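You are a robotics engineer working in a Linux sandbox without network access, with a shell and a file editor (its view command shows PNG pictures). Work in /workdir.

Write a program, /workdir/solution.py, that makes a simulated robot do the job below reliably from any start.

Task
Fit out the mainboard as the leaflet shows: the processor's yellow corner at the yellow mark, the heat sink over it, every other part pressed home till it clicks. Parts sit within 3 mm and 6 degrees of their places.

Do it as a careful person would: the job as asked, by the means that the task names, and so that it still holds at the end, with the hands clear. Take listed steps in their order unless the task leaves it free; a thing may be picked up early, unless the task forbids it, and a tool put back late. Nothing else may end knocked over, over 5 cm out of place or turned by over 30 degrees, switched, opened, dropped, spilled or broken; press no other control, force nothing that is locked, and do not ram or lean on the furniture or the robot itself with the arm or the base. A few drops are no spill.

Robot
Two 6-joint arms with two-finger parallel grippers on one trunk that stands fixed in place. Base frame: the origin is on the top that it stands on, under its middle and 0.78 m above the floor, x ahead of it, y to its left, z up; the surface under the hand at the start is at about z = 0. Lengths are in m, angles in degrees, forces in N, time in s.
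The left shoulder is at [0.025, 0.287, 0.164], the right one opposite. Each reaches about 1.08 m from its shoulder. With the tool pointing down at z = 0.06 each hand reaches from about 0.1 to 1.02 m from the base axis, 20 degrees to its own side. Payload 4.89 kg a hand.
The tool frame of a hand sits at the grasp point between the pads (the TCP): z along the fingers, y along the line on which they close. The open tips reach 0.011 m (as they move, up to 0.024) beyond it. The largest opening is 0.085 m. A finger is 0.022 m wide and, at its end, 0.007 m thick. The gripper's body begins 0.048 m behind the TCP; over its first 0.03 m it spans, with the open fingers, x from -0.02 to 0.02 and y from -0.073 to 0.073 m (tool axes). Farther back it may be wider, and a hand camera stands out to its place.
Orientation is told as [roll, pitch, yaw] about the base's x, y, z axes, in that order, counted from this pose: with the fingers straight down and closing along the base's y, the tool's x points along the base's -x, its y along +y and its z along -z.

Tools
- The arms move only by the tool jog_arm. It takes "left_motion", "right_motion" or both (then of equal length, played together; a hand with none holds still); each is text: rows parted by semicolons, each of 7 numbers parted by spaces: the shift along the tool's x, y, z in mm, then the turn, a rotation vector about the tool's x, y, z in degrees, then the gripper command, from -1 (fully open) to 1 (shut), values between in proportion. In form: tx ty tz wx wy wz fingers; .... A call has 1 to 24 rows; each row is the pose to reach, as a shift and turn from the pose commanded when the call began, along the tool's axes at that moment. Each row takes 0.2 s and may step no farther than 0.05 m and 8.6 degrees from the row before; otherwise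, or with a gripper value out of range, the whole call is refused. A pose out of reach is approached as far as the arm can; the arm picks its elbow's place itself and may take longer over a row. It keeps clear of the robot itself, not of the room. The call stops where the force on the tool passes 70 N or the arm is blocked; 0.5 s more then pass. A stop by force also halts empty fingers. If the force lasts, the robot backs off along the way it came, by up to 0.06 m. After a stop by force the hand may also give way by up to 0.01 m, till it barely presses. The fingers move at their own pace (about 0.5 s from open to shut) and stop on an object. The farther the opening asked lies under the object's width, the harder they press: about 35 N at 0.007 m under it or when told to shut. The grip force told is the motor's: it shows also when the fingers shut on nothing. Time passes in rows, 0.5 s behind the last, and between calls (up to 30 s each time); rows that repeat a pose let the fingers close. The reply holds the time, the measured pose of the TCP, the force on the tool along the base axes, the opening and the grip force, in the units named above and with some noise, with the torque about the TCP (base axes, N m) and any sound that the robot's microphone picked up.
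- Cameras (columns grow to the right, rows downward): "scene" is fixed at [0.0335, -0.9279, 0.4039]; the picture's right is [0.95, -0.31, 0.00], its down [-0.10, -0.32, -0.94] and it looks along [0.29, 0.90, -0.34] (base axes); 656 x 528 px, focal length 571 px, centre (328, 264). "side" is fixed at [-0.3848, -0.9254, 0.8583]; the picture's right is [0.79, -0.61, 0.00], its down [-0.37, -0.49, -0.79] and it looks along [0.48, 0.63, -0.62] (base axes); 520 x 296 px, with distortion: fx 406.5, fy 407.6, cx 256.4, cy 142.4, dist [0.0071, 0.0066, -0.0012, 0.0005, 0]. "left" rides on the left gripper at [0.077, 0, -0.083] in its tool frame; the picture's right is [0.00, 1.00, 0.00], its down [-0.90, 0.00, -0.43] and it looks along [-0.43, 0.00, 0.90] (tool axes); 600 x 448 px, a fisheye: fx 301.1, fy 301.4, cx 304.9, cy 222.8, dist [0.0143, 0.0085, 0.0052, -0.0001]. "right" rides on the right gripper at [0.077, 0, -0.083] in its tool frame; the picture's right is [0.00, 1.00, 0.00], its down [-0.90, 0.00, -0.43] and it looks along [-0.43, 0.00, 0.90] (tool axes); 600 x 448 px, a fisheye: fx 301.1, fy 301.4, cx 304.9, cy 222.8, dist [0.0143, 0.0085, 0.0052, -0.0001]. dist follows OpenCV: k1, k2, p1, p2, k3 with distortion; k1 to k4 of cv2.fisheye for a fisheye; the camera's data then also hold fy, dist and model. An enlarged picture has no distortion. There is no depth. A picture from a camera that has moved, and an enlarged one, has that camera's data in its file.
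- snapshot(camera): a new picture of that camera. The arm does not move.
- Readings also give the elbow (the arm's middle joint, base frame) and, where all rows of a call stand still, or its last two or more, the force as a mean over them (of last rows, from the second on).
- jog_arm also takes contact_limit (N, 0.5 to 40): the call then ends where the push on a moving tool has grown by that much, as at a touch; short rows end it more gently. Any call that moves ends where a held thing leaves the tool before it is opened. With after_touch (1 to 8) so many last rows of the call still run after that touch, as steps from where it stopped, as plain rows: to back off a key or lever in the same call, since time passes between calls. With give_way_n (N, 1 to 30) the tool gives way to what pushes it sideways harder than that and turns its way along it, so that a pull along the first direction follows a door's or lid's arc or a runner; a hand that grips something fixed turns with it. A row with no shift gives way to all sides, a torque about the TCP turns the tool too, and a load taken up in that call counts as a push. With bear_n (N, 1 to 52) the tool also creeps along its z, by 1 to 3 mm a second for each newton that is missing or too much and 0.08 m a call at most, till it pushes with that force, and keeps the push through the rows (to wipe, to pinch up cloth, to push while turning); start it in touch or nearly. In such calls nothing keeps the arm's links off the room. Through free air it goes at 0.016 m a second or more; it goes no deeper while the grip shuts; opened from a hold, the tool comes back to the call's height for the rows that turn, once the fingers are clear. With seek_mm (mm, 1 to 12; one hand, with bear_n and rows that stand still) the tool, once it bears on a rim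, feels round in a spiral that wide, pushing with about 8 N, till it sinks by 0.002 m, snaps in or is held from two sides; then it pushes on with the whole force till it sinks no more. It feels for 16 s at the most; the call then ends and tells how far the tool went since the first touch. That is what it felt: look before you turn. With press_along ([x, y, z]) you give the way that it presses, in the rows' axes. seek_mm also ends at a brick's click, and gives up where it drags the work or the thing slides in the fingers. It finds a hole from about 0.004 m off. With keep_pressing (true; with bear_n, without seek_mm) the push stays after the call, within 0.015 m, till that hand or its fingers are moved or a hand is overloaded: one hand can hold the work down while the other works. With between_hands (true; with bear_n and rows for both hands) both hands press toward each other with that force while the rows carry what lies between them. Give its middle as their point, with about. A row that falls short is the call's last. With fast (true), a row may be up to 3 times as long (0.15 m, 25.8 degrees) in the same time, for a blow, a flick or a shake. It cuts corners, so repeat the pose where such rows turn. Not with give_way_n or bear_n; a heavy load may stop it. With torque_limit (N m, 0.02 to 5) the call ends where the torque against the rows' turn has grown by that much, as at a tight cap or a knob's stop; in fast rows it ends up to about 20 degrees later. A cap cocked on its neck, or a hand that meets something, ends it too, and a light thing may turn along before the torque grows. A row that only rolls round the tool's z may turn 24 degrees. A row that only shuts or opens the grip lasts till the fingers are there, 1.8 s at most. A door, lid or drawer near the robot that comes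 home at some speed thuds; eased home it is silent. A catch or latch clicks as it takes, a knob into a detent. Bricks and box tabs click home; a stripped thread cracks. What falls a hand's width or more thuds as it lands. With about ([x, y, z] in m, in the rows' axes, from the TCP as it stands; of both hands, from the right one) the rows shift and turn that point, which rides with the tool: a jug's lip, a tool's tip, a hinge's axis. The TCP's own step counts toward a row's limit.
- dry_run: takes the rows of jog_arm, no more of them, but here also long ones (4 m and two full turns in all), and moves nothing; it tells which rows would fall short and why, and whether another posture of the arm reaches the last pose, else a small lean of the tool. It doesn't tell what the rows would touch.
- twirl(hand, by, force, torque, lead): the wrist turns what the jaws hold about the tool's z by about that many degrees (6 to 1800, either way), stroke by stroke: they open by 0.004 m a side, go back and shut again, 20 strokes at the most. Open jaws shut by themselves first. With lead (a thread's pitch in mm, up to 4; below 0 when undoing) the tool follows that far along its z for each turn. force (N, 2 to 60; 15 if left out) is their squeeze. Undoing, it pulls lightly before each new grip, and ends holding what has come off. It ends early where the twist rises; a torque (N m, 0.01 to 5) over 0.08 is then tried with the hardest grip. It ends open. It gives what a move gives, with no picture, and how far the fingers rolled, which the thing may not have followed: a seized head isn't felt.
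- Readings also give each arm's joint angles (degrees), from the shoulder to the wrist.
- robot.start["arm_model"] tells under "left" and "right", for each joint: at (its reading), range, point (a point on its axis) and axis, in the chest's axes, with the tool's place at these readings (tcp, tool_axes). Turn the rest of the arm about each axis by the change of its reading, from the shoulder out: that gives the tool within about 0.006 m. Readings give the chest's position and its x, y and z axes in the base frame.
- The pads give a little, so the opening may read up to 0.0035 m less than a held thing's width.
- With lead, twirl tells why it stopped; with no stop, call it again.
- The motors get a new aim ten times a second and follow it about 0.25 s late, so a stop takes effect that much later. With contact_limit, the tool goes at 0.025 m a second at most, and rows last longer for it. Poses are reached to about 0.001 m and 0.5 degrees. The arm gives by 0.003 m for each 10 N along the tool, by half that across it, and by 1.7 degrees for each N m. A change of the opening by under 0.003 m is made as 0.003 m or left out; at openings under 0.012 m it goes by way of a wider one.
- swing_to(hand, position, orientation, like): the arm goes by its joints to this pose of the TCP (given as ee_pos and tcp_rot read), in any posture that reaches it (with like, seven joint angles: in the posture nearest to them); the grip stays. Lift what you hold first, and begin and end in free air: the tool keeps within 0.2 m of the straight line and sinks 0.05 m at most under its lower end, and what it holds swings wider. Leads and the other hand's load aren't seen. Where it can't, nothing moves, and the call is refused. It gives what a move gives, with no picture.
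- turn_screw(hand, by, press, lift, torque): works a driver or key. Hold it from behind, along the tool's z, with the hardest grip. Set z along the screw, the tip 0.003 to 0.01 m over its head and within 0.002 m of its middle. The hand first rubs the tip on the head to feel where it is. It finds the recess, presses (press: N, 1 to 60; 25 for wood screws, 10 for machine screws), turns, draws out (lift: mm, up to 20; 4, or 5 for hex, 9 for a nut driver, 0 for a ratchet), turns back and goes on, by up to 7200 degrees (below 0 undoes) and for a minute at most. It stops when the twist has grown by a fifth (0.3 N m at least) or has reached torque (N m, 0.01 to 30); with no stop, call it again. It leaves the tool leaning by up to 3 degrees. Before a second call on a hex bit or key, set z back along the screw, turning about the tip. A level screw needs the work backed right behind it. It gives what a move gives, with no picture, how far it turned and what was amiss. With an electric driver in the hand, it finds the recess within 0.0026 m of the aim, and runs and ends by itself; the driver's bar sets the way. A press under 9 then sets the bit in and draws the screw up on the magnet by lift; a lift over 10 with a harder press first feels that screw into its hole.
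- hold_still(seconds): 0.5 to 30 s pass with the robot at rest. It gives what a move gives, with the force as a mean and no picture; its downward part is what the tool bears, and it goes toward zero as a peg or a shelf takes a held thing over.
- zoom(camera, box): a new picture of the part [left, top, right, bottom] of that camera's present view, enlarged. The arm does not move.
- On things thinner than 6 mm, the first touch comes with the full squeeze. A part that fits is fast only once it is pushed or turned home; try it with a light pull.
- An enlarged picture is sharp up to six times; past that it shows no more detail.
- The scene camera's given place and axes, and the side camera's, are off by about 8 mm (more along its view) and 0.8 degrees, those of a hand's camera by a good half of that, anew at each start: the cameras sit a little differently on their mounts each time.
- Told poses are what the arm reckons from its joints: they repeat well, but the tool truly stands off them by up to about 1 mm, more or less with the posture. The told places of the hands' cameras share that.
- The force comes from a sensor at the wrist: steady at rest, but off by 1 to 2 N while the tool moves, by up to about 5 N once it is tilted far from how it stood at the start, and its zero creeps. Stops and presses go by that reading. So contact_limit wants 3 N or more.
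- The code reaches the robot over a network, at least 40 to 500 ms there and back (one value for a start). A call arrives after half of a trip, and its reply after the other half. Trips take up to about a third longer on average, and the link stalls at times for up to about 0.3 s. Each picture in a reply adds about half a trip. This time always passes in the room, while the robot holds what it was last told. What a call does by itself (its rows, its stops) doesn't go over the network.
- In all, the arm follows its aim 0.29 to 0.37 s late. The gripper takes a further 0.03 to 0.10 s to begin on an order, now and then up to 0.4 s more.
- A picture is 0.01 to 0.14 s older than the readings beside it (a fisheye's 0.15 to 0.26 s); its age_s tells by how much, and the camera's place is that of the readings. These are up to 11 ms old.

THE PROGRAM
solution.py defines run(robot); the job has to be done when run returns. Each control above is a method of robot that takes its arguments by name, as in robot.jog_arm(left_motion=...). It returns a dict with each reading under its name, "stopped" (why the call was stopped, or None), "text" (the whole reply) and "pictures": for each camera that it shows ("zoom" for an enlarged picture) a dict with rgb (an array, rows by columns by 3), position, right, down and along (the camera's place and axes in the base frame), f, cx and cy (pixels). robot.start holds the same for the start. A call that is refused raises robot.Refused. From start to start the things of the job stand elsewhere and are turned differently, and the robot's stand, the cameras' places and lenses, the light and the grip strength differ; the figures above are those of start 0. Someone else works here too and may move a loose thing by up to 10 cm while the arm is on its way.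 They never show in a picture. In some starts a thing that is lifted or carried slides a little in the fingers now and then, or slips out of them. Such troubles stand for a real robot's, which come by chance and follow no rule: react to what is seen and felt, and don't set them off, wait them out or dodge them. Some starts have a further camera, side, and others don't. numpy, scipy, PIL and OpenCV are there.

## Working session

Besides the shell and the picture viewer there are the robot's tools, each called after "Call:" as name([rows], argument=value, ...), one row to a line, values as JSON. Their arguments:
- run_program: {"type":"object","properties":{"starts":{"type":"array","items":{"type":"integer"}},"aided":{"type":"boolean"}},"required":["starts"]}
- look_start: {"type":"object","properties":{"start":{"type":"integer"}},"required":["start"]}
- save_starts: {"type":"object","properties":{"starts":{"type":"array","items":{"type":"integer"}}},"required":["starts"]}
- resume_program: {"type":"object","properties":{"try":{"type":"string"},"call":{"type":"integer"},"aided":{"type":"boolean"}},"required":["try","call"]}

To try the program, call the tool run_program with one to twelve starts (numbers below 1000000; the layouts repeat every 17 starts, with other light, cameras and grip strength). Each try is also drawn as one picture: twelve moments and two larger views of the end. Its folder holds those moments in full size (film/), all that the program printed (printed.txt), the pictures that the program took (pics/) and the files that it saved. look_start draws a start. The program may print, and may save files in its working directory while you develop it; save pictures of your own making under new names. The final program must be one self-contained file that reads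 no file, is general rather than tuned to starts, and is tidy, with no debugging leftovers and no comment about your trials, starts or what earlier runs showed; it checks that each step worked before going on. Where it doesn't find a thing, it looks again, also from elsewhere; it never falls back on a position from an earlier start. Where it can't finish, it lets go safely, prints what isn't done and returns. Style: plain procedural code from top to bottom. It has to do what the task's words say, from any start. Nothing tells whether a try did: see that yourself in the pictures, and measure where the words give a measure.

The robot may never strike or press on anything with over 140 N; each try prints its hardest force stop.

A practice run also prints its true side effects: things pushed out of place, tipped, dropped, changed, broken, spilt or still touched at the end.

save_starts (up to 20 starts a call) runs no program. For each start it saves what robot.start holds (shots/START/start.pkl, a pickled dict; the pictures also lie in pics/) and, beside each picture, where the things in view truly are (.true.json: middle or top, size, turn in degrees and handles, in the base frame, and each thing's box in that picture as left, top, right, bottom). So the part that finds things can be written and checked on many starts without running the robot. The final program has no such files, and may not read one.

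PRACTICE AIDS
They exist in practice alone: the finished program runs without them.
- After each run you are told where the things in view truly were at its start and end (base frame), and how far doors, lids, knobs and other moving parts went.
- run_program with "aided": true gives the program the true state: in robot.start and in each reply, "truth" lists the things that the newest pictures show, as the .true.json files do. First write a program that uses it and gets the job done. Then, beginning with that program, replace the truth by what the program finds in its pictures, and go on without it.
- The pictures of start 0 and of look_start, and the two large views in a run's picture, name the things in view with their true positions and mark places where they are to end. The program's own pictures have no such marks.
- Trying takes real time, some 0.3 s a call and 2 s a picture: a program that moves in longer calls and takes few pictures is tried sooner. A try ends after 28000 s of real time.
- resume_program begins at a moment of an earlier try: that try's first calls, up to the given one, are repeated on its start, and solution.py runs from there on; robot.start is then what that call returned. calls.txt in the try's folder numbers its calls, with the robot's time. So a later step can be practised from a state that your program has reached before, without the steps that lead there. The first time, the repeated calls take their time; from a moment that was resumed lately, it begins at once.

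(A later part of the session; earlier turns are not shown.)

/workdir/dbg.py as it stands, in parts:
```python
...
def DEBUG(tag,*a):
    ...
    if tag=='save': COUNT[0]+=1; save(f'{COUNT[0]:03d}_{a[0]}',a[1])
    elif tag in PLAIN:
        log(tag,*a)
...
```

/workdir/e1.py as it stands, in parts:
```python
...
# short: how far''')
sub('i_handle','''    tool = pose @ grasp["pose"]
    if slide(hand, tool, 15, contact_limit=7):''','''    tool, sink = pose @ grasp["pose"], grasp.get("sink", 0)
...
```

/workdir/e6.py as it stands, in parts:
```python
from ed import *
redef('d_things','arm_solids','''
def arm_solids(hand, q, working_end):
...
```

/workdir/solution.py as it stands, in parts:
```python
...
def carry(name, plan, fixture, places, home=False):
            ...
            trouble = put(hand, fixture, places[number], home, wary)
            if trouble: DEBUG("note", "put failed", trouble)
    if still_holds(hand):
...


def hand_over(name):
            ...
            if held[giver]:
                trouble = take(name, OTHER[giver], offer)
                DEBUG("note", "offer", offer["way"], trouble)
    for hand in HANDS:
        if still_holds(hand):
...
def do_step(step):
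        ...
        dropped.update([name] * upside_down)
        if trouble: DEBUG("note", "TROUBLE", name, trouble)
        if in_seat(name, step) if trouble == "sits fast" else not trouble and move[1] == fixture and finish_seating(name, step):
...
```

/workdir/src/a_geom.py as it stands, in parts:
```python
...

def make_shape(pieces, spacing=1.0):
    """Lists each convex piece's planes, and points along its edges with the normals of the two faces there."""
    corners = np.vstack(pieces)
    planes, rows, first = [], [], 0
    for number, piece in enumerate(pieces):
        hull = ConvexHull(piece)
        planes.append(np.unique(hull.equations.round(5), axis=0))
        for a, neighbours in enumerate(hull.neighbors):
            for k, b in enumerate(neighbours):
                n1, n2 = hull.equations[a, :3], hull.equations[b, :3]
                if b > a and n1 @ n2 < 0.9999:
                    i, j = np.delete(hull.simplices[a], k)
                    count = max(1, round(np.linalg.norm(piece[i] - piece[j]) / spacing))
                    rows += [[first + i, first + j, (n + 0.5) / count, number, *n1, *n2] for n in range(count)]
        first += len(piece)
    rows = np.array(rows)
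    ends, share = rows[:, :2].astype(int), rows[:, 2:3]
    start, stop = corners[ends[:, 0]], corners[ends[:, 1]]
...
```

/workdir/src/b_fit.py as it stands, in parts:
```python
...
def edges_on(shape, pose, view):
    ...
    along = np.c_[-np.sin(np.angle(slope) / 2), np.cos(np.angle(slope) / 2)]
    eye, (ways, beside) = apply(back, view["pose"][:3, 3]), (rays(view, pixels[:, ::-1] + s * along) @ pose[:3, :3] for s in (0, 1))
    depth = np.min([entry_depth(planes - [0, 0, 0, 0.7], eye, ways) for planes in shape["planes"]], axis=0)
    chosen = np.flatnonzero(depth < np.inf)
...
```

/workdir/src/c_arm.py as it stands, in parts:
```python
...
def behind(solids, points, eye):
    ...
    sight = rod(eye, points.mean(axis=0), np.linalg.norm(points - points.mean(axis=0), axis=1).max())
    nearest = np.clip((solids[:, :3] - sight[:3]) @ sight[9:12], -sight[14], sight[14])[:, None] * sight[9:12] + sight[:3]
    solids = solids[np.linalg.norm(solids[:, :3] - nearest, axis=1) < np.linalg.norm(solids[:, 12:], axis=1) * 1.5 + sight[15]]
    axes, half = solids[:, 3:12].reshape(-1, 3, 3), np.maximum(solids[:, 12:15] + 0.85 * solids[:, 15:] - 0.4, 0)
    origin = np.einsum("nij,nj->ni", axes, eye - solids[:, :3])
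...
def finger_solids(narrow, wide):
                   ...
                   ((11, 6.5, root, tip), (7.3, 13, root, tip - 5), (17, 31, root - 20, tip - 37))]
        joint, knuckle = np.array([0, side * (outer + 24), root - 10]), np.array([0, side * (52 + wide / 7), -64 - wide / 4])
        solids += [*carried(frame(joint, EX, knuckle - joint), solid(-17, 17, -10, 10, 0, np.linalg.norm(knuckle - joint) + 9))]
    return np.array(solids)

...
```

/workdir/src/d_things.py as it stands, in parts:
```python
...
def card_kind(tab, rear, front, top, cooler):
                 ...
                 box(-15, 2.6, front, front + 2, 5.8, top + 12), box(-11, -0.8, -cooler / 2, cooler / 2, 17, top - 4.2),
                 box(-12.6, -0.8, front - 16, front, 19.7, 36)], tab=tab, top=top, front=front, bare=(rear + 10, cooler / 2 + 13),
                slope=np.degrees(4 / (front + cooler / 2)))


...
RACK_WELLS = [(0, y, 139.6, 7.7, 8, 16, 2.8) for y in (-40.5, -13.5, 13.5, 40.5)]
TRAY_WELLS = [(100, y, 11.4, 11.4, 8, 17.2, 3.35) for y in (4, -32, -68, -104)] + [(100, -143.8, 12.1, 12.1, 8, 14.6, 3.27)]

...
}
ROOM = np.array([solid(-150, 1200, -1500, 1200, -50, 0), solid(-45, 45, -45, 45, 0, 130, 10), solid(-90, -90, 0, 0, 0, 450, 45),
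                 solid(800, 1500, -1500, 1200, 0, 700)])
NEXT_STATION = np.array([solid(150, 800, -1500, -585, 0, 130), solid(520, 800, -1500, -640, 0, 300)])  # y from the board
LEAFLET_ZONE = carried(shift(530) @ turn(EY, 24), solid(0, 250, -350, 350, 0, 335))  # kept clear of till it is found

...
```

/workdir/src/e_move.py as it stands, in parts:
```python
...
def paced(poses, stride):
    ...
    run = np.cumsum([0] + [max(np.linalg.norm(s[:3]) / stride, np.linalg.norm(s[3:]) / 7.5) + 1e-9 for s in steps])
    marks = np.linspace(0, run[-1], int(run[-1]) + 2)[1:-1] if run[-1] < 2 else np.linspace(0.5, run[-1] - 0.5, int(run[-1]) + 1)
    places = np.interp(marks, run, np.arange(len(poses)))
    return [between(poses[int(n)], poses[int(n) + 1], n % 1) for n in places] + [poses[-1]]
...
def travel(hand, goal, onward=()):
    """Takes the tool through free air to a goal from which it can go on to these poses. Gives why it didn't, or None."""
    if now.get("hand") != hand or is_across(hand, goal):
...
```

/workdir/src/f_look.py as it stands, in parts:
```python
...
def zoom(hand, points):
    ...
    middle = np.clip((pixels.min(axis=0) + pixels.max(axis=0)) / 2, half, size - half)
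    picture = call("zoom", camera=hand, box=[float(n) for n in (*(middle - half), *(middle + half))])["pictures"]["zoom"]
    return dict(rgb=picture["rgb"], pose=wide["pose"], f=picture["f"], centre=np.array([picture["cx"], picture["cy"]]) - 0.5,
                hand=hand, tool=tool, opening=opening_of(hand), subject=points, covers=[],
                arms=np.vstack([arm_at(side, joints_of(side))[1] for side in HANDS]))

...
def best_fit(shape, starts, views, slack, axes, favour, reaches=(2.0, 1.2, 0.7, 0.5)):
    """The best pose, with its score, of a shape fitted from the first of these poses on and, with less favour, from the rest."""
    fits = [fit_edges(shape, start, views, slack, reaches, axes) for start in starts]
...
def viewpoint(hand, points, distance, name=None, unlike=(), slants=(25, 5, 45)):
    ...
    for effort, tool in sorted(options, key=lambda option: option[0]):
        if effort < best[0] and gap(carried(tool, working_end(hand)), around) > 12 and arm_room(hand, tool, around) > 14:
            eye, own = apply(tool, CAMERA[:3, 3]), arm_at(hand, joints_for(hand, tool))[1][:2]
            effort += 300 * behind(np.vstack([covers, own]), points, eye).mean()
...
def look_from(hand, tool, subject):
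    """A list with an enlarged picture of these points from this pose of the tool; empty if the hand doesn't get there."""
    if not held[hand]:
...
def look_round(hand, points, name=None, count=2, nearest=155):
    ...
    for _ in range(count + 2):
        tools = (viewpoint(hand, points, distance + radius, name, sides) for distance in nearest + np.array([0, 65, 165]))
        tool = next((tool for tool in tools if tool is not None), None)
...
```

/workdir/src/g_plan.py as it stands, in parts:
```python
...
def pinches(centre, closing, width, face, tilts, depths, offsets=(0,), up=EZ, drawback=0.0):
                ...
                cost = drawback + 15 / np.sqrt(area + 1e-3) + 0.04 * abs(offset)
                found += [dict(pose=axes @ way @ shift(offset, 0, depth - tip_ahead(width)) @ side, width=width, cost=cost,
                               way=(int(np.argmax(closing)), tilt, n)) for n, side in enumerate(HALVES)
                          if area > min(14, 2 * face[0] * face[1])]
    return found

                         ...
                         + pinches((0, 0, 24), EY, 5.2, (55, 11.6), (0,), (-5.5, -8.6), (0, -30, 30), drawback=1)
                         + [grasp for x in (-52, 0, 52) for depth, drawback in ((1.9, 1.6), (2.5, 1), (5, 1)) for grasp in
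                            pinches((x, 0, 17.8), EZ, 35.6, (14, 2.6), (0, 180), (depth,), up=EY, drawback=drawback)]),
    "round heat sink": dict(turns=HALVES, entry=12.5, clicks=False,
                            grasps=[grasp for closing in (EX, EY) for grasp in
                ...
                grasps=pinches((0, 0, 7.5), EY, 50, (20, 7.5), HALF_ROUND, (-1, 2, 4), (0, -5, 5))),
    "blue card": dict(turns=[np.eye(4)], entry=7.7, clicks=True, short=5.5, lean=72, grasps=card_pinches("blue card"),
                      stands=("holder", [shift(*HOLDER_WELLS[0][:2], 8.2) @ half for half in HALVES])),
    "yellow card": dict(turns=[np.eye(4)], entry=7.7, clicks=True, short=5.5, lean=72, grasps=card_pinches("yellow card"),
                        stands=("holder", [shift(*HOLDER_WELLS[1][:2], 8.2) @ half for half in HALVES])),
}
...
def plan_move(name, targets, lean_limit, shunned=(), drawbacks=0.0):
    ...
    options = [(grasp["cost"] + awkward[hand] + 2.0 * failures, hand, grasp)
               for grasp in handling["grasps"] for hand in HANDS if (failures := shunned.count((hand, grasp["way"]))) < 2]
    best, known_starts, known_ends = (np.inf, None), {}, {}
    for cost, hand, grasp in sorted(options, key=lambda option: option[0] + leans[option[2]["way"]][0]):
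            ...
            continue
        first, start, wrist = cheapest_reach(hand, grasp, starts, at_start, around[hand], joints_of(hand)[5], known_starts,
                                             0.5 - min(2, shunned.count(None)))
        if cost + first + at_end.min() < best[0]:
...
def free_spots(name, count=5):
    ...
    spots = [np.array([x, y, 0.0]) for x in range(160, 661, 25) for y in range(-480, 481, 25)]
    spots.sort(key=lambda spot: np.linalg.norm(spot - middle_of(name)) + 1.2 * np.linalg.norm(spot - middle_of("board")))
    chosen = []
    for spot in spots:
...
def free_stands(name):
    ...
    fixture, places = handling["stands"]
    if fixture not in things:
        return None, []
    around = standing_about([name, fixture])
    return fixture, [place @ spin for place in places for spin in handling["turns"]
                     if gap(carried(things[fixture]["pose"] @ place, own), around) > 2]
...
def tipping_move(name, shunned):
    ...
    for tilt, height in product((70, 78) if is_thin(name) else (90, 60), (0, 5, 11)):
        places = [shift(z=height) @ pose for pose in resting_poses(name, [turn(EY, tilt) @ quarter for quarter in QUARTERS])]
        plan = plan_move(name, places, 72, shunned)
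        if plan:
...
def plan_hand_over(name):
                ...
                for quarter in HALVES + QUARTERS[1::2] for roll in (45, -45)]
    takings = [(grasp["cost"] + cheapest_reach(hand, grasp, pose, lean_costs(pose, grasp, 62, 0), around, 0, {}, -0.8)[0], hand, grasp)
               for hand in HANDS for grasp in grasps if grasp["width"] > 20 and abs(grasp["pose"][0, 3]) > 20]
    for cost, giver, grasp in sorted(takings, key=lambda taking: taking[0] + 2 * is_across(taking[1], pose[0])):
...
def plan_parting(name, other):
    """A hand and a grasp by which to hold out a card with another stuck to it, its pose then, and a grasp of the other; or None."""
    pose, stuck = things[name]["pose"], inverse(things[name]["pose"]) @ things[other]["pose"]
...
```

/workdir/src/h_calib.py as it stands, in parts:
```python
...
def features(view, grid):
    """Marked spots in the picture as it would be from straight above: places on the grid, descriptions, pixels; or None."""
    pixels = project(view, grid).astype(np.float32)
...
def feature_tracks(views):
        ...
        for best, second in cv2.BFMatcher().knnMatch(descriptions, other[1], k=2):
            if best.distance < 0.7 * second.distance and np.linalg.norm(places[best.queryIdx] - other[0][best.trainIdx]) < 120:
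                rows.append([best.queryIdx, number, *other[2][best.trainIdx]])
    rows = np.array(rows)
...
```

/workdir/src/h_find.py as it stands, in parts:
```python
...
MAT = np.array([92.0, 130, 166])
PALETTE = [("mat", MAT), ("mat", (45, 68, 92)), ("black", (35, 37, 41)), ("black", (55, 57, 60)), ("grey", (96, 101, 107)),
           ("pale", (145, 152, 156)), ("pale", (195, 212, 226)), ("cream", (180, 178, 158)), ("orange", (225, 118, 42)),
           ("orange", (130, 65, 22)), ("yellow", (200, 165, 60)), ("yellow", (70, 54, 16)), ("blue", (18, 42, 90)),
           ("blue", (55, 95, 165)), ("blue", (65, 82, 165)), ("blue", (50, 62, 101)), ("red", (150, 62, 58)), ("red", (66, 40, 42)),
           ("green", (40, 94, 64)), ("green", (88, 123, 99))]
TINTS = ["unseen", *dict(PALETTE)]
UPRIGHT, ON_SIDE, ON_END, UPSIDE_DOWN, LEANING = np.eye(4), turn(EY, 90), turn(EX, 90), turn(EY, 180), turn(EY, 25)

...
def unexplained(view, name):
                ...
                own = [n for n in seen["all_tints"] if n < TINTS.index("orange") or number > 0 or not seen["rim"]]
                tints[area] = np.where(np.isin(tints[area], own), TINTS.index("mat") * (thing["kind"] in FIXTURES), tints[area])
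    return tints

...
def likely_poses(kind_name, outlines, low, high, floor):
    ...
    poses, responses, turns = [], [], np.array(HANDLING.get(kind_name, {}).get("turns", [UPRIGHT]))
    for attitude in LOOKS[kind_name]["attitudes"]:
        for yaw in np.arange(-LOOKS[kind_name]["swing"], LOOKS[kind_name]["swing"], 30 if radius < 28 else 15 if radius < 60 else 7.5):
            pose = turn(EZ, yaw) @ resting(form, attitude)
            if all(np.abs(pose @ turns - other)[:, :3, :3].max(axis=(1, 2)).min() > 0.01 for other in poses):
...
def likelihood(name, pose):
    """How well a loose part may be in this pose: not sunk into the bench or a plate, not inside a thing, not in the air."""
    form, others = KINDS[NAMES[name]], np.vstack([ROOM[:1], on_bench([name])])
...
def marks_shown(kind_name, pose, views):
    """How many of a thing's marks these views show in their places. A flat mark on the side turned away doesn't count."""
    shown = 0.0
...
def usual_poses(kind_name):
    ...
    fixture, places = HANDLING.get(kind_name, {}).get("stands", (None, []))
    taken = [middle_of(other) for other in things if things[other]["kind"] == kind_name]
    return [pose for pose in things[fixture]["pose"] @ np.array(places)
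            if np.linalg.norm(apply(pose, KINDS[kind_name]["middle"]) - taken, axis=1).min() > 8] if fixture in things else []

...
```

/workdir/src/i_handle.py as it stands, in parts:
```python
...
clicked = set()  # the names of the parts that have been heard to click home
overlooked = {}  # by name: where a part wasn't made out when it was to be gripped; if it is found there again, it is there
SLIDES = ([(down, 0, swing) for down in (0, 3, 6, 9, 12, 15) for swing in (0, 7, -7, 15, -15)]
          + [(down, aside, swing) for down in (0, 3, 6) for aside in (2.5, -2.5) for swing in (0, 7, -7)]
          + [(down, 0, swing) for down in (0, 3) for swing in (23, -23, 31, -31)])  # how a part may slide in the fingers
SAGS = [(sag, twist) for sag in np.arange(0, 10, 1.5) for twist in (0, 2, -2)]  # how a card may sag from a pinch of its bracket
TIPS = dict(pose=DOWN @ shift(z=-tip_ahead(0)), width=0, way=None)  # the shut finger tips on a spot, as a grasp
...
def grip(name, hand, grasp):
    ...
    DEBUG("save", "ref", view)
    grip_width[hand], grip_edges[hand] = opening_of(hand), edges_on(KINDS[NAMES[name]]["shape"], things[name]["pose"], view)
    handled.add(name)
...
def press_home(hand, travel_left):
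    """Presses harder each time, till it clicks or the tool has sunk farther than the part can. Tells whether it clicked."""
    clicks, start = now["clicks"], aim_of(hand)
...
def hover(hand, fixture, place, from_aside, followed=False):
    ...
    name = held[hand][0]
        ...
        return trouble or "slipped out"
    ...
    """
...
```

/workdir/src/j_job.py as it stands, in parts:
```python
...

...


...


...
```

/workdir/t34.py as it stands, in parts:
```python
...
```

```bash
cd /workdir && cat > wrap.py <<'E'
import io,tokenize,glob
exec(open('ed.py').read())
def brk(f,*marks):
    p=f'/workdir/src/{f}.py'
    for mark in marks:
        s=open(p).read(); a,b=mark.split('¦'); assert s.count(a+b)==1,(f,s.count(a+b),mark)
        i=s.index(a+b)+len(a); row=s.count('\n',0,i)+1; col=i-s.rfind('\n',0,i)-1; st=[]
        for t in tokenize.generate_tokens(io.StringIO(s).readline):
            if t.start>=(row,col): break
            if t.type==tokenize.OP and t.string in '([{': st.append(t.end[1])
            if t.type==tokenize.OP and t.string in ')]}': st.pop()
        assert st,mark
        open(p,'w').write(s[:i].rstrip(' ')+'\n'+' '*st[-1]+s[i:].lstrip(' '))
E
cat > w1.py <<'E'
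exec(open('wrap.py').read())
brk('b_fit','(facing1 * facing2 < 0)) ¦& (np.abs')
sub('b_fit','''    eye, (ways, beside) = apply(back, view["pose"][:3, 3]), (rays(view, pixels[:, ::-1] + s * along) @ pose[:3, :3] for s in (0, 1))
''','''    eye = apply(back, view["pose"][:3, 3])
    ways, beside = (rays(view, pixels[:, ::-1] + s * along) @ pose[:3, :3] for s in (0, 1))
''')
sub('c_arm','''    nearest = np.clip((solids[:, :3] - sight[:3]) @ sight[9:12], -sight[14], sight[14])[:, None] * sight[9:12] + sight[:3]
    solids = solids[np.linalg.norm(solids[:, :3] - nearest, axis=1) < np.linalg.norm(solids[:, 12:], axis=1) * 1.5 + sight[15]]
''','''    along = np.clip((solids[:, :3] - sight[:3]) @ sight[9:12], -sight[14], sight[14])
    aside = np.linalg.norm(solids[:, :3] - sight[:3] - along[:, None] * sight[9:12], axis=1)
    solids = solids[aside < np.linalg.norm(solids[:, 12:], axis=1) * 1.5 + sight[15]]
''','''        joint, knuckle = np.array([0, side * (outer + 24), root - 10]), np.array([0, side * (52 + wide / 7), -64 - wide / 4])
        solids += [*carried(frame(joint, EX, knuckle - joint), solid(-17, 17, -10, 10, 0, np.linalg.norm(knuckle - joint) + 9))]
''','''        joint = np.array([0, side * (outer + 24), root - 10])
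        link = np.array([0, side * (52 + wide / 7), -64 - wide / 4]) - joint
        solids += [*carried(frame(joint, EX, link), solid(-17, 17, -10, 10, 0, np.linalg.norm(link) + 9))]
''')
sub('d_things','''19.7, 36)], tab=tab, top=top, front=front, bare=(rear + 10, cooler / 2 + 13),
                slope=''','''19.7, 36)],
                tab=tab, top=top, front=front, bare=(rear + 10, cooler / 2 + 13),
                slope=''',
'''TRAY_WELLS = [(100, y, 11.4, 11.4, 8, 17.2, 3.35) for y in (4, -32, -68, -104)] + [(100, -143.8, 12.1, 12.1, 8, 14.6, 3.27)]''',
'''TRAY_WELLS = ([(100, y, 11.4, 11.4, 8, 17.2, 3.35) for y in (4, -32, -68, -104)]
              + [(100, -143.8, 12.1, 12.1, 8, 14.6, 3.27)])''',
'''solid(-45, 45, -45, 45, 0, 130, 10), solid(-90, -90, 0, 0, 0, 450, 45),
                 solid(800''','''solid(-45, 45, -45, 45, 0, 130, 10),
                 solid(-90, -90, 0, 0, 0, 450, 45), solid(800''',
'''NEXT_STATION = np.array([solid(150, 800, -1500, -585, 0, 130), solid(520, 800, -1500, -640, 0, 300)])  # y from the board''',
'''NEXT_STATION = np.array([solid(150, 800, -1500, -585, 0, 130),
                         solid(520, 800, -1500, -640, 0, 300)])  # y counts from the board''')
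brk('d_things','box(-66.5, -46.3, -2.6, 2.6, 9, 35.6), ¦box(-46.3','for u, v in CORNERS ¦for p, q in ((48','TRAY_WELLS, ¦[post(0, 0, 28','on_bench(but)] ¦+ [LEAFLET')
sub('e_move','''    marks = np.linspace(0, run[-1], int(run[-1]) + 2)[1:-1] if run[-1] < 2 else np.linspace(0.5, run[-1] - 0.5, int(run[-1]) + 1)
''','''    whole, count = run[-1], int(run[-1]) + 1
    marks = np.linspace(0, whole, count + 1)[1:-1] if whole < 2 else np.linspace(0.5, whole - 0.5, count)
''','''"""Takes the tool through free air to a goal from which it can go on to these poses. Gives why it didn't, or None."""''',
'''"""Takes the tool through free air to a goal from which it can go on to these poses. Gives why not, or None."""''')
sub('f_look','''    picture = call("zoom", camera=hand, box=[float(n) for n in (*(middle - half), *(middle + half))])["pictures"]["zoom"]
    return dict(rgb=picture["rgb"], pose=wide["pose"], f=picture["f"], centre=np.array([picture["cx"], picture["cy"]]) - 0.5,
                hand=hand, tool=tool, opening=opening_of(hand), subject=points, covers=[],
''','''    picture = call("zoom", camera=hand, box=np.r_[middle - half, middle + half].tolist())["pictures"]["zoom"]
    return dict(rgb=picture["rgb"], f=picture["f"], centre=np.array([picture["cx"], picture["cy"]]) - 0.5,
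                pose=wide["pose"], hand=hand, tool=tool, opening=opening_of(hand), subject=points, covers=[],
''','''"""The best pose, with its score, of a shape fitted from the first of these poses on and, with less favour, from the rest."""''',
'''"""The best pose and score of a shape fitted from the first of these poses on and, less favoured, from the rest."""''',
'''        if effort < best[0] and gap(carried(tool, working_end(hand)), around) > 12 and arm_room(hand, tool, around) > 14:
''','''        if effort >= best[0]:
            break
        if gap(carried(tool, working_end(hand)), around) > 12 and arm_room(hand, tool, around) > 14:
''','''"""A list with an enlarged picture of these points from this pose of the tool; empty if the hand doesn't get there."""''',
'''"""A list with an enlarged picture of these points from this pose of the tool; empty if it doesn't get there."""''',
'''(viewpoint(hand, points, distance + radius, name, sides) for distance in nearest + np.array([0, 65, 165]))''',
'''(viewpoint(hand, points, nearest + radius + farther, name, sides) for farther in (0, 65, 165))''')
sub('g_plan','''                found += [dict(pose=axes @ way @ shift(offset, 0, depth - tip_ahead(width)) @ side, width=width, cost=cost,
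                               way=(int(np.argmax(closing)), tilt, n)) for n, side in enumerate(HALVES)
                          if area > min(14, 2 * face[0] * face[1])]
''','''                pose = axes @ way @ shift(offset, 0, depth - tip_ahead(width))
                found += [dict(pose=pose @ side, width=width, cost=cost, way=(int(np.argmax(closing)), tilt, n))
                          for n, side in enumerate(HALVES) if area > min(14, 2 * face[0] * face[1])]
''','''clicks=True, short=5.5, lean=72, grasps=card_pinches("yellow card"),
''','''clicks=True, short=5.5, lean=72,
                        grasps=card_pinches("yellow card"),
''','''clicks=True, short=5.5, lean=72, grasps=card_pinches("blue card"),
''','''clicks=True, short=5.5, lean=72,
                      grasps=card_pinches("blue card"),
''','''((1.9, 1.6), (2.5, 1), (5, 1)) for grasp in
                            pinches((x, 0, 17.8), EZ, 35.6, (14, 2.6), (0, 180), (depth,), up=EY, drawback=drawback)]''',
'''((1.9, 1.6), (2.5, 1), (5, 1))
                            for grasp in pinches((x, 0, 17.8), EZ, 35.6, (14, 2.6), (0, 180), (depth,), up=EY,
                                                 drawback=drawback)]''',
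'''grasps"] for hand in HANDS if (failures''','''grasps"] for hand in HANDS
               if (failures''',
'''around[hand], joints_of(hand)[5], known_starts,
                                             0.5 -''','''around[hand], joints_of(hand)[5],
                                             known_starts, 0.5 -''',
'''    spots.sort(key=lambda spot: np.linalg.norm(spot - middle_of(name)) + 1.2 * np.linalg.norm(spot - middle_of("board")))
''','''    part, board = middle_of(name), middle_of("board")
    spots.sort(key=lambda spot: np.linalg.norm(spot - part) + 1.2 * np.linalg.norm(spot - board))
''','''        places = [shift(z=height) @ pose for pose in resting_poses(name, [turn(EY, tilt) @ quarter for quarter in QUARTERS])]
''','''        places = [shift(z=height) @ pose for pose in resting_poses(name, turn(EY, tilt) @ np.array(QUARTERS))]
''','''    takings = [(grasp["cost"] + cheapest_reach(hand, grasp, pose, lean_costs(pose, grasp, 62, 0), around, 0, {}, -0.8)[0], hand, grasp)
''','''    takings = [(cheapest_reach(hand, grasp, pose, lean_costs(pose, grasp, 62, 0), around, 0, {}, -0.8)[0]
                + grasp["cost"], hand, grasp)
''','''"""A hand and a grasp by which to hold out a card with another stuck to it, its pose then, and a grasp of the other; or None."""''',
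'''"""For a card with another stuck to it: a hand, a grasp, where to hold it out and a grasp of the other; or None."""''')
brk('g_plan','range(0, 8), range(-9, 10), ¦drawback=3','(1.5, 2.5, 5, 8), up=EX, ¦drawback','0.5 * shunned.count(hand) ¦for hand in HANDS}')
sub('h_calib','''"""Marked spots in the picture as it would be from straight above: places on the grid, descriptions, pixels; or None."""''',
'''"""Marked spots in the picture as seen from straight above: places on the grid, descriptions, pixels; or None."""''',
'''            if best.distance < 0.7 * second.distance and np.linalg.norm(places[best.queryIdx] - other[0][best.trainIdx]) < 120:
''','''            apart = np.linalg.norm(places[best.queryIdx] - other[0][best.trainIdx])
            if best.distance < 0.7 * second.distance and apart < 120:
''')
brk('h_calib','for y in (42.5, 49)]) ¦for side')
s=open('src/h_find.py').read(); i=s.index('PALETTE = ['); j=s.index('TINTS = ')
open('src/h_find.py','w').write(s[:i]+'''PALETTE = [("mat", MAT), ("mat", (45, 68, 92)),
           ("black", (35, 37, 41)), ("black", (55, 57, 60)), ("grey", (96, 101, 107)),
           ("pale", (145, 152, 156)), ("pale", (195, 212, 226)), ("cream", (180, 178, 158)),
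           ("orange", (225, 118, 42)), ("orange", (130, 65, 22)), ("yellow", (200, 165, 60)), ("yellow", (70, 54, 16)),
           ("blue", (18, 42, 90)), ("blue", (55, 95, 165)), ("blue", (65, 82, 165)), ("blue", (50, 62, 101)),
           ("red", (150, 62, 58)), ("red", (66, 40, 42)), ("green", (40, 94, 64)), ("green", (88, 123, 99))]
'''+s[j:])
brk('h_find','cone(5.5, 5.5, 0, 10, sides=12)], ¦(ON_SIDE','cone(2.4, 2.4, -5.5, 0, sides=8)], ¦(ON_SIDE','["attitudes"] ¦if attitude[2, 2]','for n in np.argsort(-values)[:12] ¦if values',
 '(1.5 * size, 1.2, grain), ¦shift(*centre))','@ shift(*-middle) @ pose ¦for spin in SPINS[::3]')
sub('h_find','''                tints[area] = np.where(np.isin(tints[area], own), TINTS.index("mat") * (thing["kind"] in FIXTURES), tints[area])
''','''                tints[area & np.isin(tints, own)] = TINTS.index("mat" if thing["kind"] in FIXTURES else "unseen")
''','''    for attitude in LOOKS[kind_name]["attitudes"]:
        for yaw in np.arange(-LOOKS[kind_name]["swing"], LOOKS[kind_name]["swing"], 30 if radius < 28 else 15 if radius < 60 else 7.5):
''','''    swing, stride = LOOKS[kind_name]["swing"], 30 if radius < 28 else 15 if radius < 60 else 7.5
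    for attitude in LOOKS[kind_name]["attitudes"]:
        for yaw in np.arange(-swing, swing, stride):
''','''"""How well a loose part may be in this pose: not sunk into the bench or a plate, not inside a thing, not in the air."""''',
'''"""How well a loose part may be in this pose: not sunk into the bench or a plate, in a thing or in the air."""''',
'''"""How many of a thing's marks these views show in their places. A flat mark on the side turned away doesn't count."""''',
'''"""How many of a thing's marks these views show in their places. A flat mark that faces down doesn't count."""''',
'''    taken = [middle_of(other) for other in things if things[other]["kind"] == kind_name]
''','''    if fixture not in things:
        return []
    taken = [middle_of(other) for other in things if things[other]["kind"] == kind_name]
''','''.min() > 8] if fixture in things else []''','''.min() > 8]''')
sub('i_handle','''overlooked = {}  # by name: where a part wasn't made out when it was to be gripped; if it is found there again, it is there
''','''overlooked = {}  # by name: where a part wasn't made out just before its grip; found there again, it is there
# How a part may slide in the fingers, and how a card may sag from a pinch of its bracket.
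''','''(23, -23, 31, -31)])  # how a part may slide in the fingers''','''(23, -23, 31, -31)])''','''  # how a card may sag from a pinch of its bracket''','',
'''    grip_width[hand], grip_edges[hand] = opening_of(hand), edges_on(''','''    grip_width[hand] = opening_of(hand)
    grip_edges[hand] = edges_on(''',
'''"""Presses harder each time, till it clicks or the tool has sunk farther than the part can. Tells whether it clicked."""''',
'''"""Presses ever harder, till it clicks or the tool has sunk farther than the part can. Tells whether it clicked."""''',
'''"""Brings the held part over its place on a fixture or on the bench, and looks at both. Gives what went wrong, or None."""''',
'''"""Brings the held part over its place on a fixture or the bench, and looks. Gives what went wrong, or None."""''',
'''    if fixture and not (see_fixture(hand, fixture, placed_on(fixture, place)[0, :3, 3]) or fixture == "board" or followed):
        return hover(hand, fixture, place, from_aside, True) if follow(fixture) and still_holds(hand) else "its place is gone"
''','''    is_there = not fixture or see_fixture(hand, fixture, placed_on(fixture, place)[0, :3, 3])
    if not (is_there or fixture == "board" or followed):
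        if not (follow(fixture) and still_holds(hand)):
            return "its place is gone"
        return hover(hand, fixture, place, from_aside, True)
''','''    if gap(carried(lowest, finger_solids(*[grip_width[hand]] * 2)), around) < -1.5 or arm_room(hand, lowest, around) < -4:
''','''    fingers = carried(lowest, finger_solids(grip_width[hand], grip_width[hand]))
    if gap(fingers, around) < -1.5 or arm_room(hand, lowest, around) < -4:
''','''"""Pulls the card in this hand away from the one in the other hand, twisting it to and fro. Tells whether it came free."""''',
'''"""Pulls this hand's card away from the other hand's, twisting it to and fro. Tells whether it came free."""''',
'''        number = cheapest_reach(hand, TIPS, shift(z=1) @ spots, costs, all_round(hand, [name]), joints_of(hand)[5], {})[1]
''','''        around = all_round(hand, [name])
        number = cheapest_reach(hand, TIPS, shift(z=1) @ spots, costs, around, joints_of(hand)[5], {})[1]
''','''    middle, around, pose, radius = middle_of(name), standing_about([name]), things[name]["pose"], KINDS[NAMES[name]]["radius"]
''','''    middle, pose, radius = middle_of(name), things[name]["pose"], KINDS[NAMES[name]]["radius"]
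    around = standing_about([name])
''')
brk('i_handle','@ inverse(pads) @ before ¦for down','@ inverse(hinge) @ pose ¦for pose in (slid')
sub('j_job','''    views = look_round(nearer_hand(centre), patch, name, 3, 230) if attempt else changes_since(best_views(first_views, patch, 4))
    return views, centre - 200, centre + 200
''','''    if attempt == 0:
        return changes_since(best_views(first_views, patch, 4)), centre - 200, centre + 200
    return look_round(nearer_hand(centre), patch, name, 3, 230), centre - 200, centre + 200
''','''"""Makes sure of where a fixture is, and tells whether it is there. What stands on it is taken to have moved with it."""''',
'''"""Makes sure of where a fixture is, and tells whether it is there. What stands on it moves with it."""''',
'''"""The first move on a way to the part's seat with these stops: a plan, the fixture and the places on it; or None."""''',
'''"""The first move on a way to the part's seat with these stops: a plan, a fixture and places on it; or None."""''',
'''        drawbacks += 2.0 * (apart[..., :3, :3].max(axis=(2, 3)).min(axis=0) < 0.1) + 1.0 * (apart[0, :, :3, 3].max(axis=1) < 30)
''','''        drawbacks += 2.0 * (apart[..., :3, :3].max(axis=(2, 3)).min(axis=0) < 0.1)
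        drawbacks += 1.0 * (apart[0, :, :3, 3].max(axis=1) < 30)
''','''"""The first move on the shortest way to the part's seat: straight there, or by way of a stand, the bench or both."""''',
'''"""The first move on the shortest way to the part's seat: straight there, or by a stand, the bench or both."""''',
'''"""Moves a loose part that may be what keeps this one from being moved, or else nudges this one. Tells whether it did."""''',
'''"""Moves a loose part that may keep this one from being moved, or else nudges this one. Tells whether it did."""''',
'''len(shunned[name]) // 2, name not in dropped,
                                            name in things''','''len(shunned[name]) // 2,
                                            name not in dropped, name in things''',
'''        if in_seat(name, step) if trouble == "sits fast" else not trouble and move[1] == fixture and finish_seating(name, step):
''','''        set_on_seat = not trouble and move[1] == fixture
        if set_on_seat and finish_seating(name, step) or trouble == "sits fast" and in_seat(name, step):
''')
brk('j_job','HANDLING[kind_name]["turns"]), ¦key=lambda step')
E
python3 w1.py; awk 'length>120 && !/DEBUG/ {print substr(FILENAME,5,3)":"FNR":"$0}' src/*.py; for f in src/*.py; do python3 -m py_compile $f; done
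```

```text
j_j:269:                                            name not in dropped, name in things and -things[name]["pose"][2, 2].round()))
```

```bash
cd /workdir && cat > w2.py <<'E'
exec(open('wrap.py').read())
brk('j_job','name not in dropped, ¦name in things and')
sub('j_job','''        if trouble: DEBUG("note", "TROUBLE", name, trouble)''','''        DEBUG("trouble", "TROUBLE", name, trouble)''')
sub('i_handle','''            if trouble: DEBUG("note", "put failed", trouble)''','''            DEBUG("trouble", "put failed", trouble)''',
'''                trouble = take(name, OTHER[giver], offer)
                DEBUG("note", "offer", offer["way"], trouble)
''','''                take(name, OTHER[giver], offer)
                DEBUG("note", "offer", offer["way"], held[giver] is None)
''')
sub('dbg.py',"""    elif tag in PLAIN:""","""    elif tag=='trouble':
        if a[-1]: log('note',*a)
    elif tag in PLAIN:""")
E
python3 w2.py; cat > fin.py <<'E'
import glob,re,sys,ast
s=''.join(open(f).read() for f in sorted(glob.glob('/workdir/src/*.py')))
s=re.sub(r'^ *DEBUG\(.*\)\n','',s,flags=re.M)
assert 'DEBUG' not in s
tree=ast.parse(s)
names=[n.id for n in ast.walk(tree) if isinstance(n,ast.Name) and isinstance(n.ctx,ast.Load)]
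for n in tree.body:
    for d in [n.name] if isinstance(n,ast.FunctionDef) else [x.id for t in getattr(n,'targets',[]) for x in ast.walk(t) if isinstance(x,ast.Name)] + [a.asname or a.name for a in getattr(n,'names',[])]:
        if d not in names and d!='run': print('unused',d)
    if isinstance(n,ast.FunctionDef):
        st={x.id for x in ast.walk(n) if isinstance(x,ast.Name) and isinstance(x.ctx,ast.Store)}|{a.arg for a in n.args.args}
        ld={x.id for x in ast.walk(n) if isinstance(x,ast.Name) and isinstance(x.ctx,ast.Load)}
        if st-ld-{'_'}: print('unused in',n.name,st-ld-{'_'})
print('long',[i+1 for i,l in enumerate(s.split('\n')) if len(l)>120],'lines',s.count('\n'))
open(sys.argv[1] if len(sys.argv)>1 else '/workdir/solution.py','w').write(s)
E
python3 fin.py /tmp/final.py; grep -n '"ends"\|"share"\|"piece"\|wrapped(' src/*.py; cat par.sh; cat t10.py | head -30
```

```text
unused in run {'missing'}
long [] lines 2464
src/a_geom.py:75:def wrapped(degrees, period=360.0):
src/c_arm.py:101:    q[0] = wrapped(q[0])
#!/bin/bash
# par.sh script starts...
f=$1; shift; printf '%s\n' "$@" | OMP_NUM_THREADS=1 OPENBLAS_NUM_THREADS=1 xargs -P2 -n1 python3 $f
import time,pickle,sys,glob
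for f in sorted(glob.glob('/workdir/src/*.py')): exec(compile(open(f).read(),f,'exec'))
exec(open('mock.py').read()); np.set_printoptions(suppress=True,precision=2,linewidth=200)
s=int(sys.argv[1]); OUT=[]; G=[None]
def short(n): return n.replace(' heat sink','').replace('memory ','').replace('push ','').replace(' ','')
def DEBUG(tag,*a):
    if tag=='plan':
        name,plan,fx,places=a; OUT.append(f"{short(name)}>{fx and fx[:4]}"+(f"({plan[0][0]}{plan[1]['way'][1]})" if plan else '(NONE)')); G[0]=plan and plan[1]
    elif tag=='note' and a[0] in('TROUBLE','no move','putting back'): OUT.append('!!'+str(a))
def zoom(hand,points): now['robot'].pics+=1; return {}
def fit_thing(name,*a,**k): return things[name]['pose'],1.0
def see_in_hand(hand,aside=False):
    n=held[hand][0]; things[n]['pose']=tool_of(hand)@held[hand][1]
    if aside: t=now['robot'].r['clock']; look_round(OTHER[hand],outline_of(n),n); park(OTHER[hand],ASIDE); now['hand']=hand; OUT.append('aside card %.0f %s'%(now['robot'].r['clock']-t,is_parked(OTHER[hand],ASIDE)))
def find(*a,**k): return True
def filled(*a): return 1
def force_on(h): return np.zeros(3)
def edges_on(*a): return 0
def with_covers(v,n): return v
def outline_view(*a): return 0
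def press(hand,*a,**k): now['clicks']+=1
def look_over_bench(): things.update(pickle.load(open(sorted(f for f in glob.glob('runs/0[23]*/state00.pk') if int(f.split('start')[1].split('/')[0])%17==s)[-1],'rb'))['things']); now['hand']='right'; return []
_o=opening_of
def opening_of(hand): return max(_o(hand),G[0]['width'] if G[0] and opening_asked[hand]<G[0]["width"]-1 else 0)
_s=slide
def slide(hand,goal,stride=20,**o): return _s(hand,shift(z=(aim_of(hand)-goal)[2,3]-4-HANDLING[NAMES[held[hand][0]]]['entry'])@goal if stride==3 else goal,stride,**o)
_l=look_round
def look_round(hand,points,name=None,count=2,*a):
    v=_l(hand,points,name,count,*a)
    if len(v)<count: OUT.append(f'[{len(v)} views {name} {hand}]')
```

```bash
cd /workdir && cat > w3.py <<'E'
exec(open('wrap.py').read())
redef('a_geom','wrapped','')
sub('c_arm','q[0] = wrapped(q[0])','q[0] = (q[0] + 180) % 360 - 180')
redef('a_geom','make_shape','''
def make_shape(pieces, spacing=1.0):
    """Lists each convex piece's planes, and points along its edges with the normals of the two faces there."""
    planes, rows = [], []
    for piece in pieces:
        hull = ConvexHull(piece)
        planes.append(np.unique(hull.equations.round(5), axis=0))
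        for a, neighbours in enumerate(hull.neighbors):
            for k, b in enumerate(neighbours):
                n1, n2 = hull.equations[a, :3], hull.equations[b, :3]
                if b > a and n1 @ n2 < 0.9999:
                    start, stop = piece[np.delete(hull.simplices[a], k)]
                    count, along = max(1, round(np.linalg.norm(stop - start) / spacing)), unit(stop - start)
                    rows += [[start + (n + 0.5) / count * (stop - start), along, n1, n2] for n in range(count)]
    points, along, n1, n2 = (np.array(column) for column in zip(*rows))
    return dict(pieces=pieces, corners=np.vstack(pieces), planes=planes, points=points, along=along, n1=n1, n2=n2)
''')
sub('j_job','''"""Gets to know the cameras and the bench. Gives the names of the things that weren't found."""''','''"""Gets to know the cameras and the bench. What isn't found is looked for once more, from other points."""''',
'''    return missing and find_all(survey("right", 70) + survey("left", 70), missing)''','''    if missing:
        find_all(survey("right", 70) + survey("left", 70), missing)''',
'''        missing = look_over_bench()
        DEBUG("note", "missing", missing)''','''        look_over_bench()
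        DEBUG("note", "missing", [name for name in NAMES if name not in things])''')
E
python3 w3.py; sed -n 66,82p src/a_geom.py; python3 fin.py /tmp/final.py; python3 t34.py | grep 038; python3 t33.py | tail -8;  ./par.sh t10.py 3 16 | cut -c1-700; ./mk.sh dbg.py
```

```text
def angle_between(a, b):
    return np.degrees(np.arccos(np.clip(unit(a) @ unit(b), -1, 1)))


def heading(v):
    return np.degrees(np.arctan2(v[1], v[0]))


# ---------------------------------------------------------------- shapes made of convex pieces


def box(x0, x1, y0, y1, z0, z1):
    return np.array([[x, y, z] for x in (x0, x1) for y in (y0, y1) for z in (z0, z1)], float)


def block(x, y, length, width, z0, z1):
long [] lines 2456
038_start102 117_close True [ 391.1 -355.6   17.9] up [ 0. -0.  1.] x [-0.19  0.98  0.  ]
038_start102 118_close True [ 390.8 -355.6   17.9] up [ 0. -0.  1.] x [-0.37  0.93  0.  ]
038_start102 118_close True [ 390.8 -355.6   18.1] up [-0. -0.  1.] x [0.79 0.62 0.  ]
True
   0.65 [ 474.5 -399.1    7. ] [-0.06  1.    0.  ]
   0.65 [ 474.5 -399.1    7. ] [-0.07  1.    0.  ]
   0.64 [ 474.5 -399.1    7.8] [-0.07  0.99  0.12]
   0.62 [ 474.3 -398.9    8.4] [-0.1   0.97  0.21]
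   0.48 [ 474.5 -397.5   10.3] [-0.01 -0.26 -0.96]
   0.48 [ 472.3 -398.3    7. ] [ 1.    0.07 -0.  ]
True
All parts are fitted.
3 calls 504 pics 223 clock 1085 cpu 92 regulator1>None(l-60) beeper>None(r-135) beeper>tray(l-45) pin1>tray(r-60) pin2>tray(r-60) pin3>tray(r-60) pin4>tray(r-60) yellowcard>None(l110) yellowcard>boar(r70) aside card 18 True bluecard>boar(l70) aside card 14 True
All parts are fitted.
16 calls 445 pics 201 clock 988 cpu 152 regulator1>None(r-45) !!('no move', 'regulator heat sink 2') regulator2>None(l-135) regulator2>None(l-60) !!('no move', 'beeper') pin1>tray(r-60) beeper>None(l-105) beeper>tray(l-45) pin2>None(r-90) pin2>tray(r-45) pin3>tray(l-60) pin4>None(l-90) pin4>tray(l-45) yellowcard>boar(l70) aside card 16 True bluecard>None(l0) bluecard>boar(l30) aside card 14 True
```

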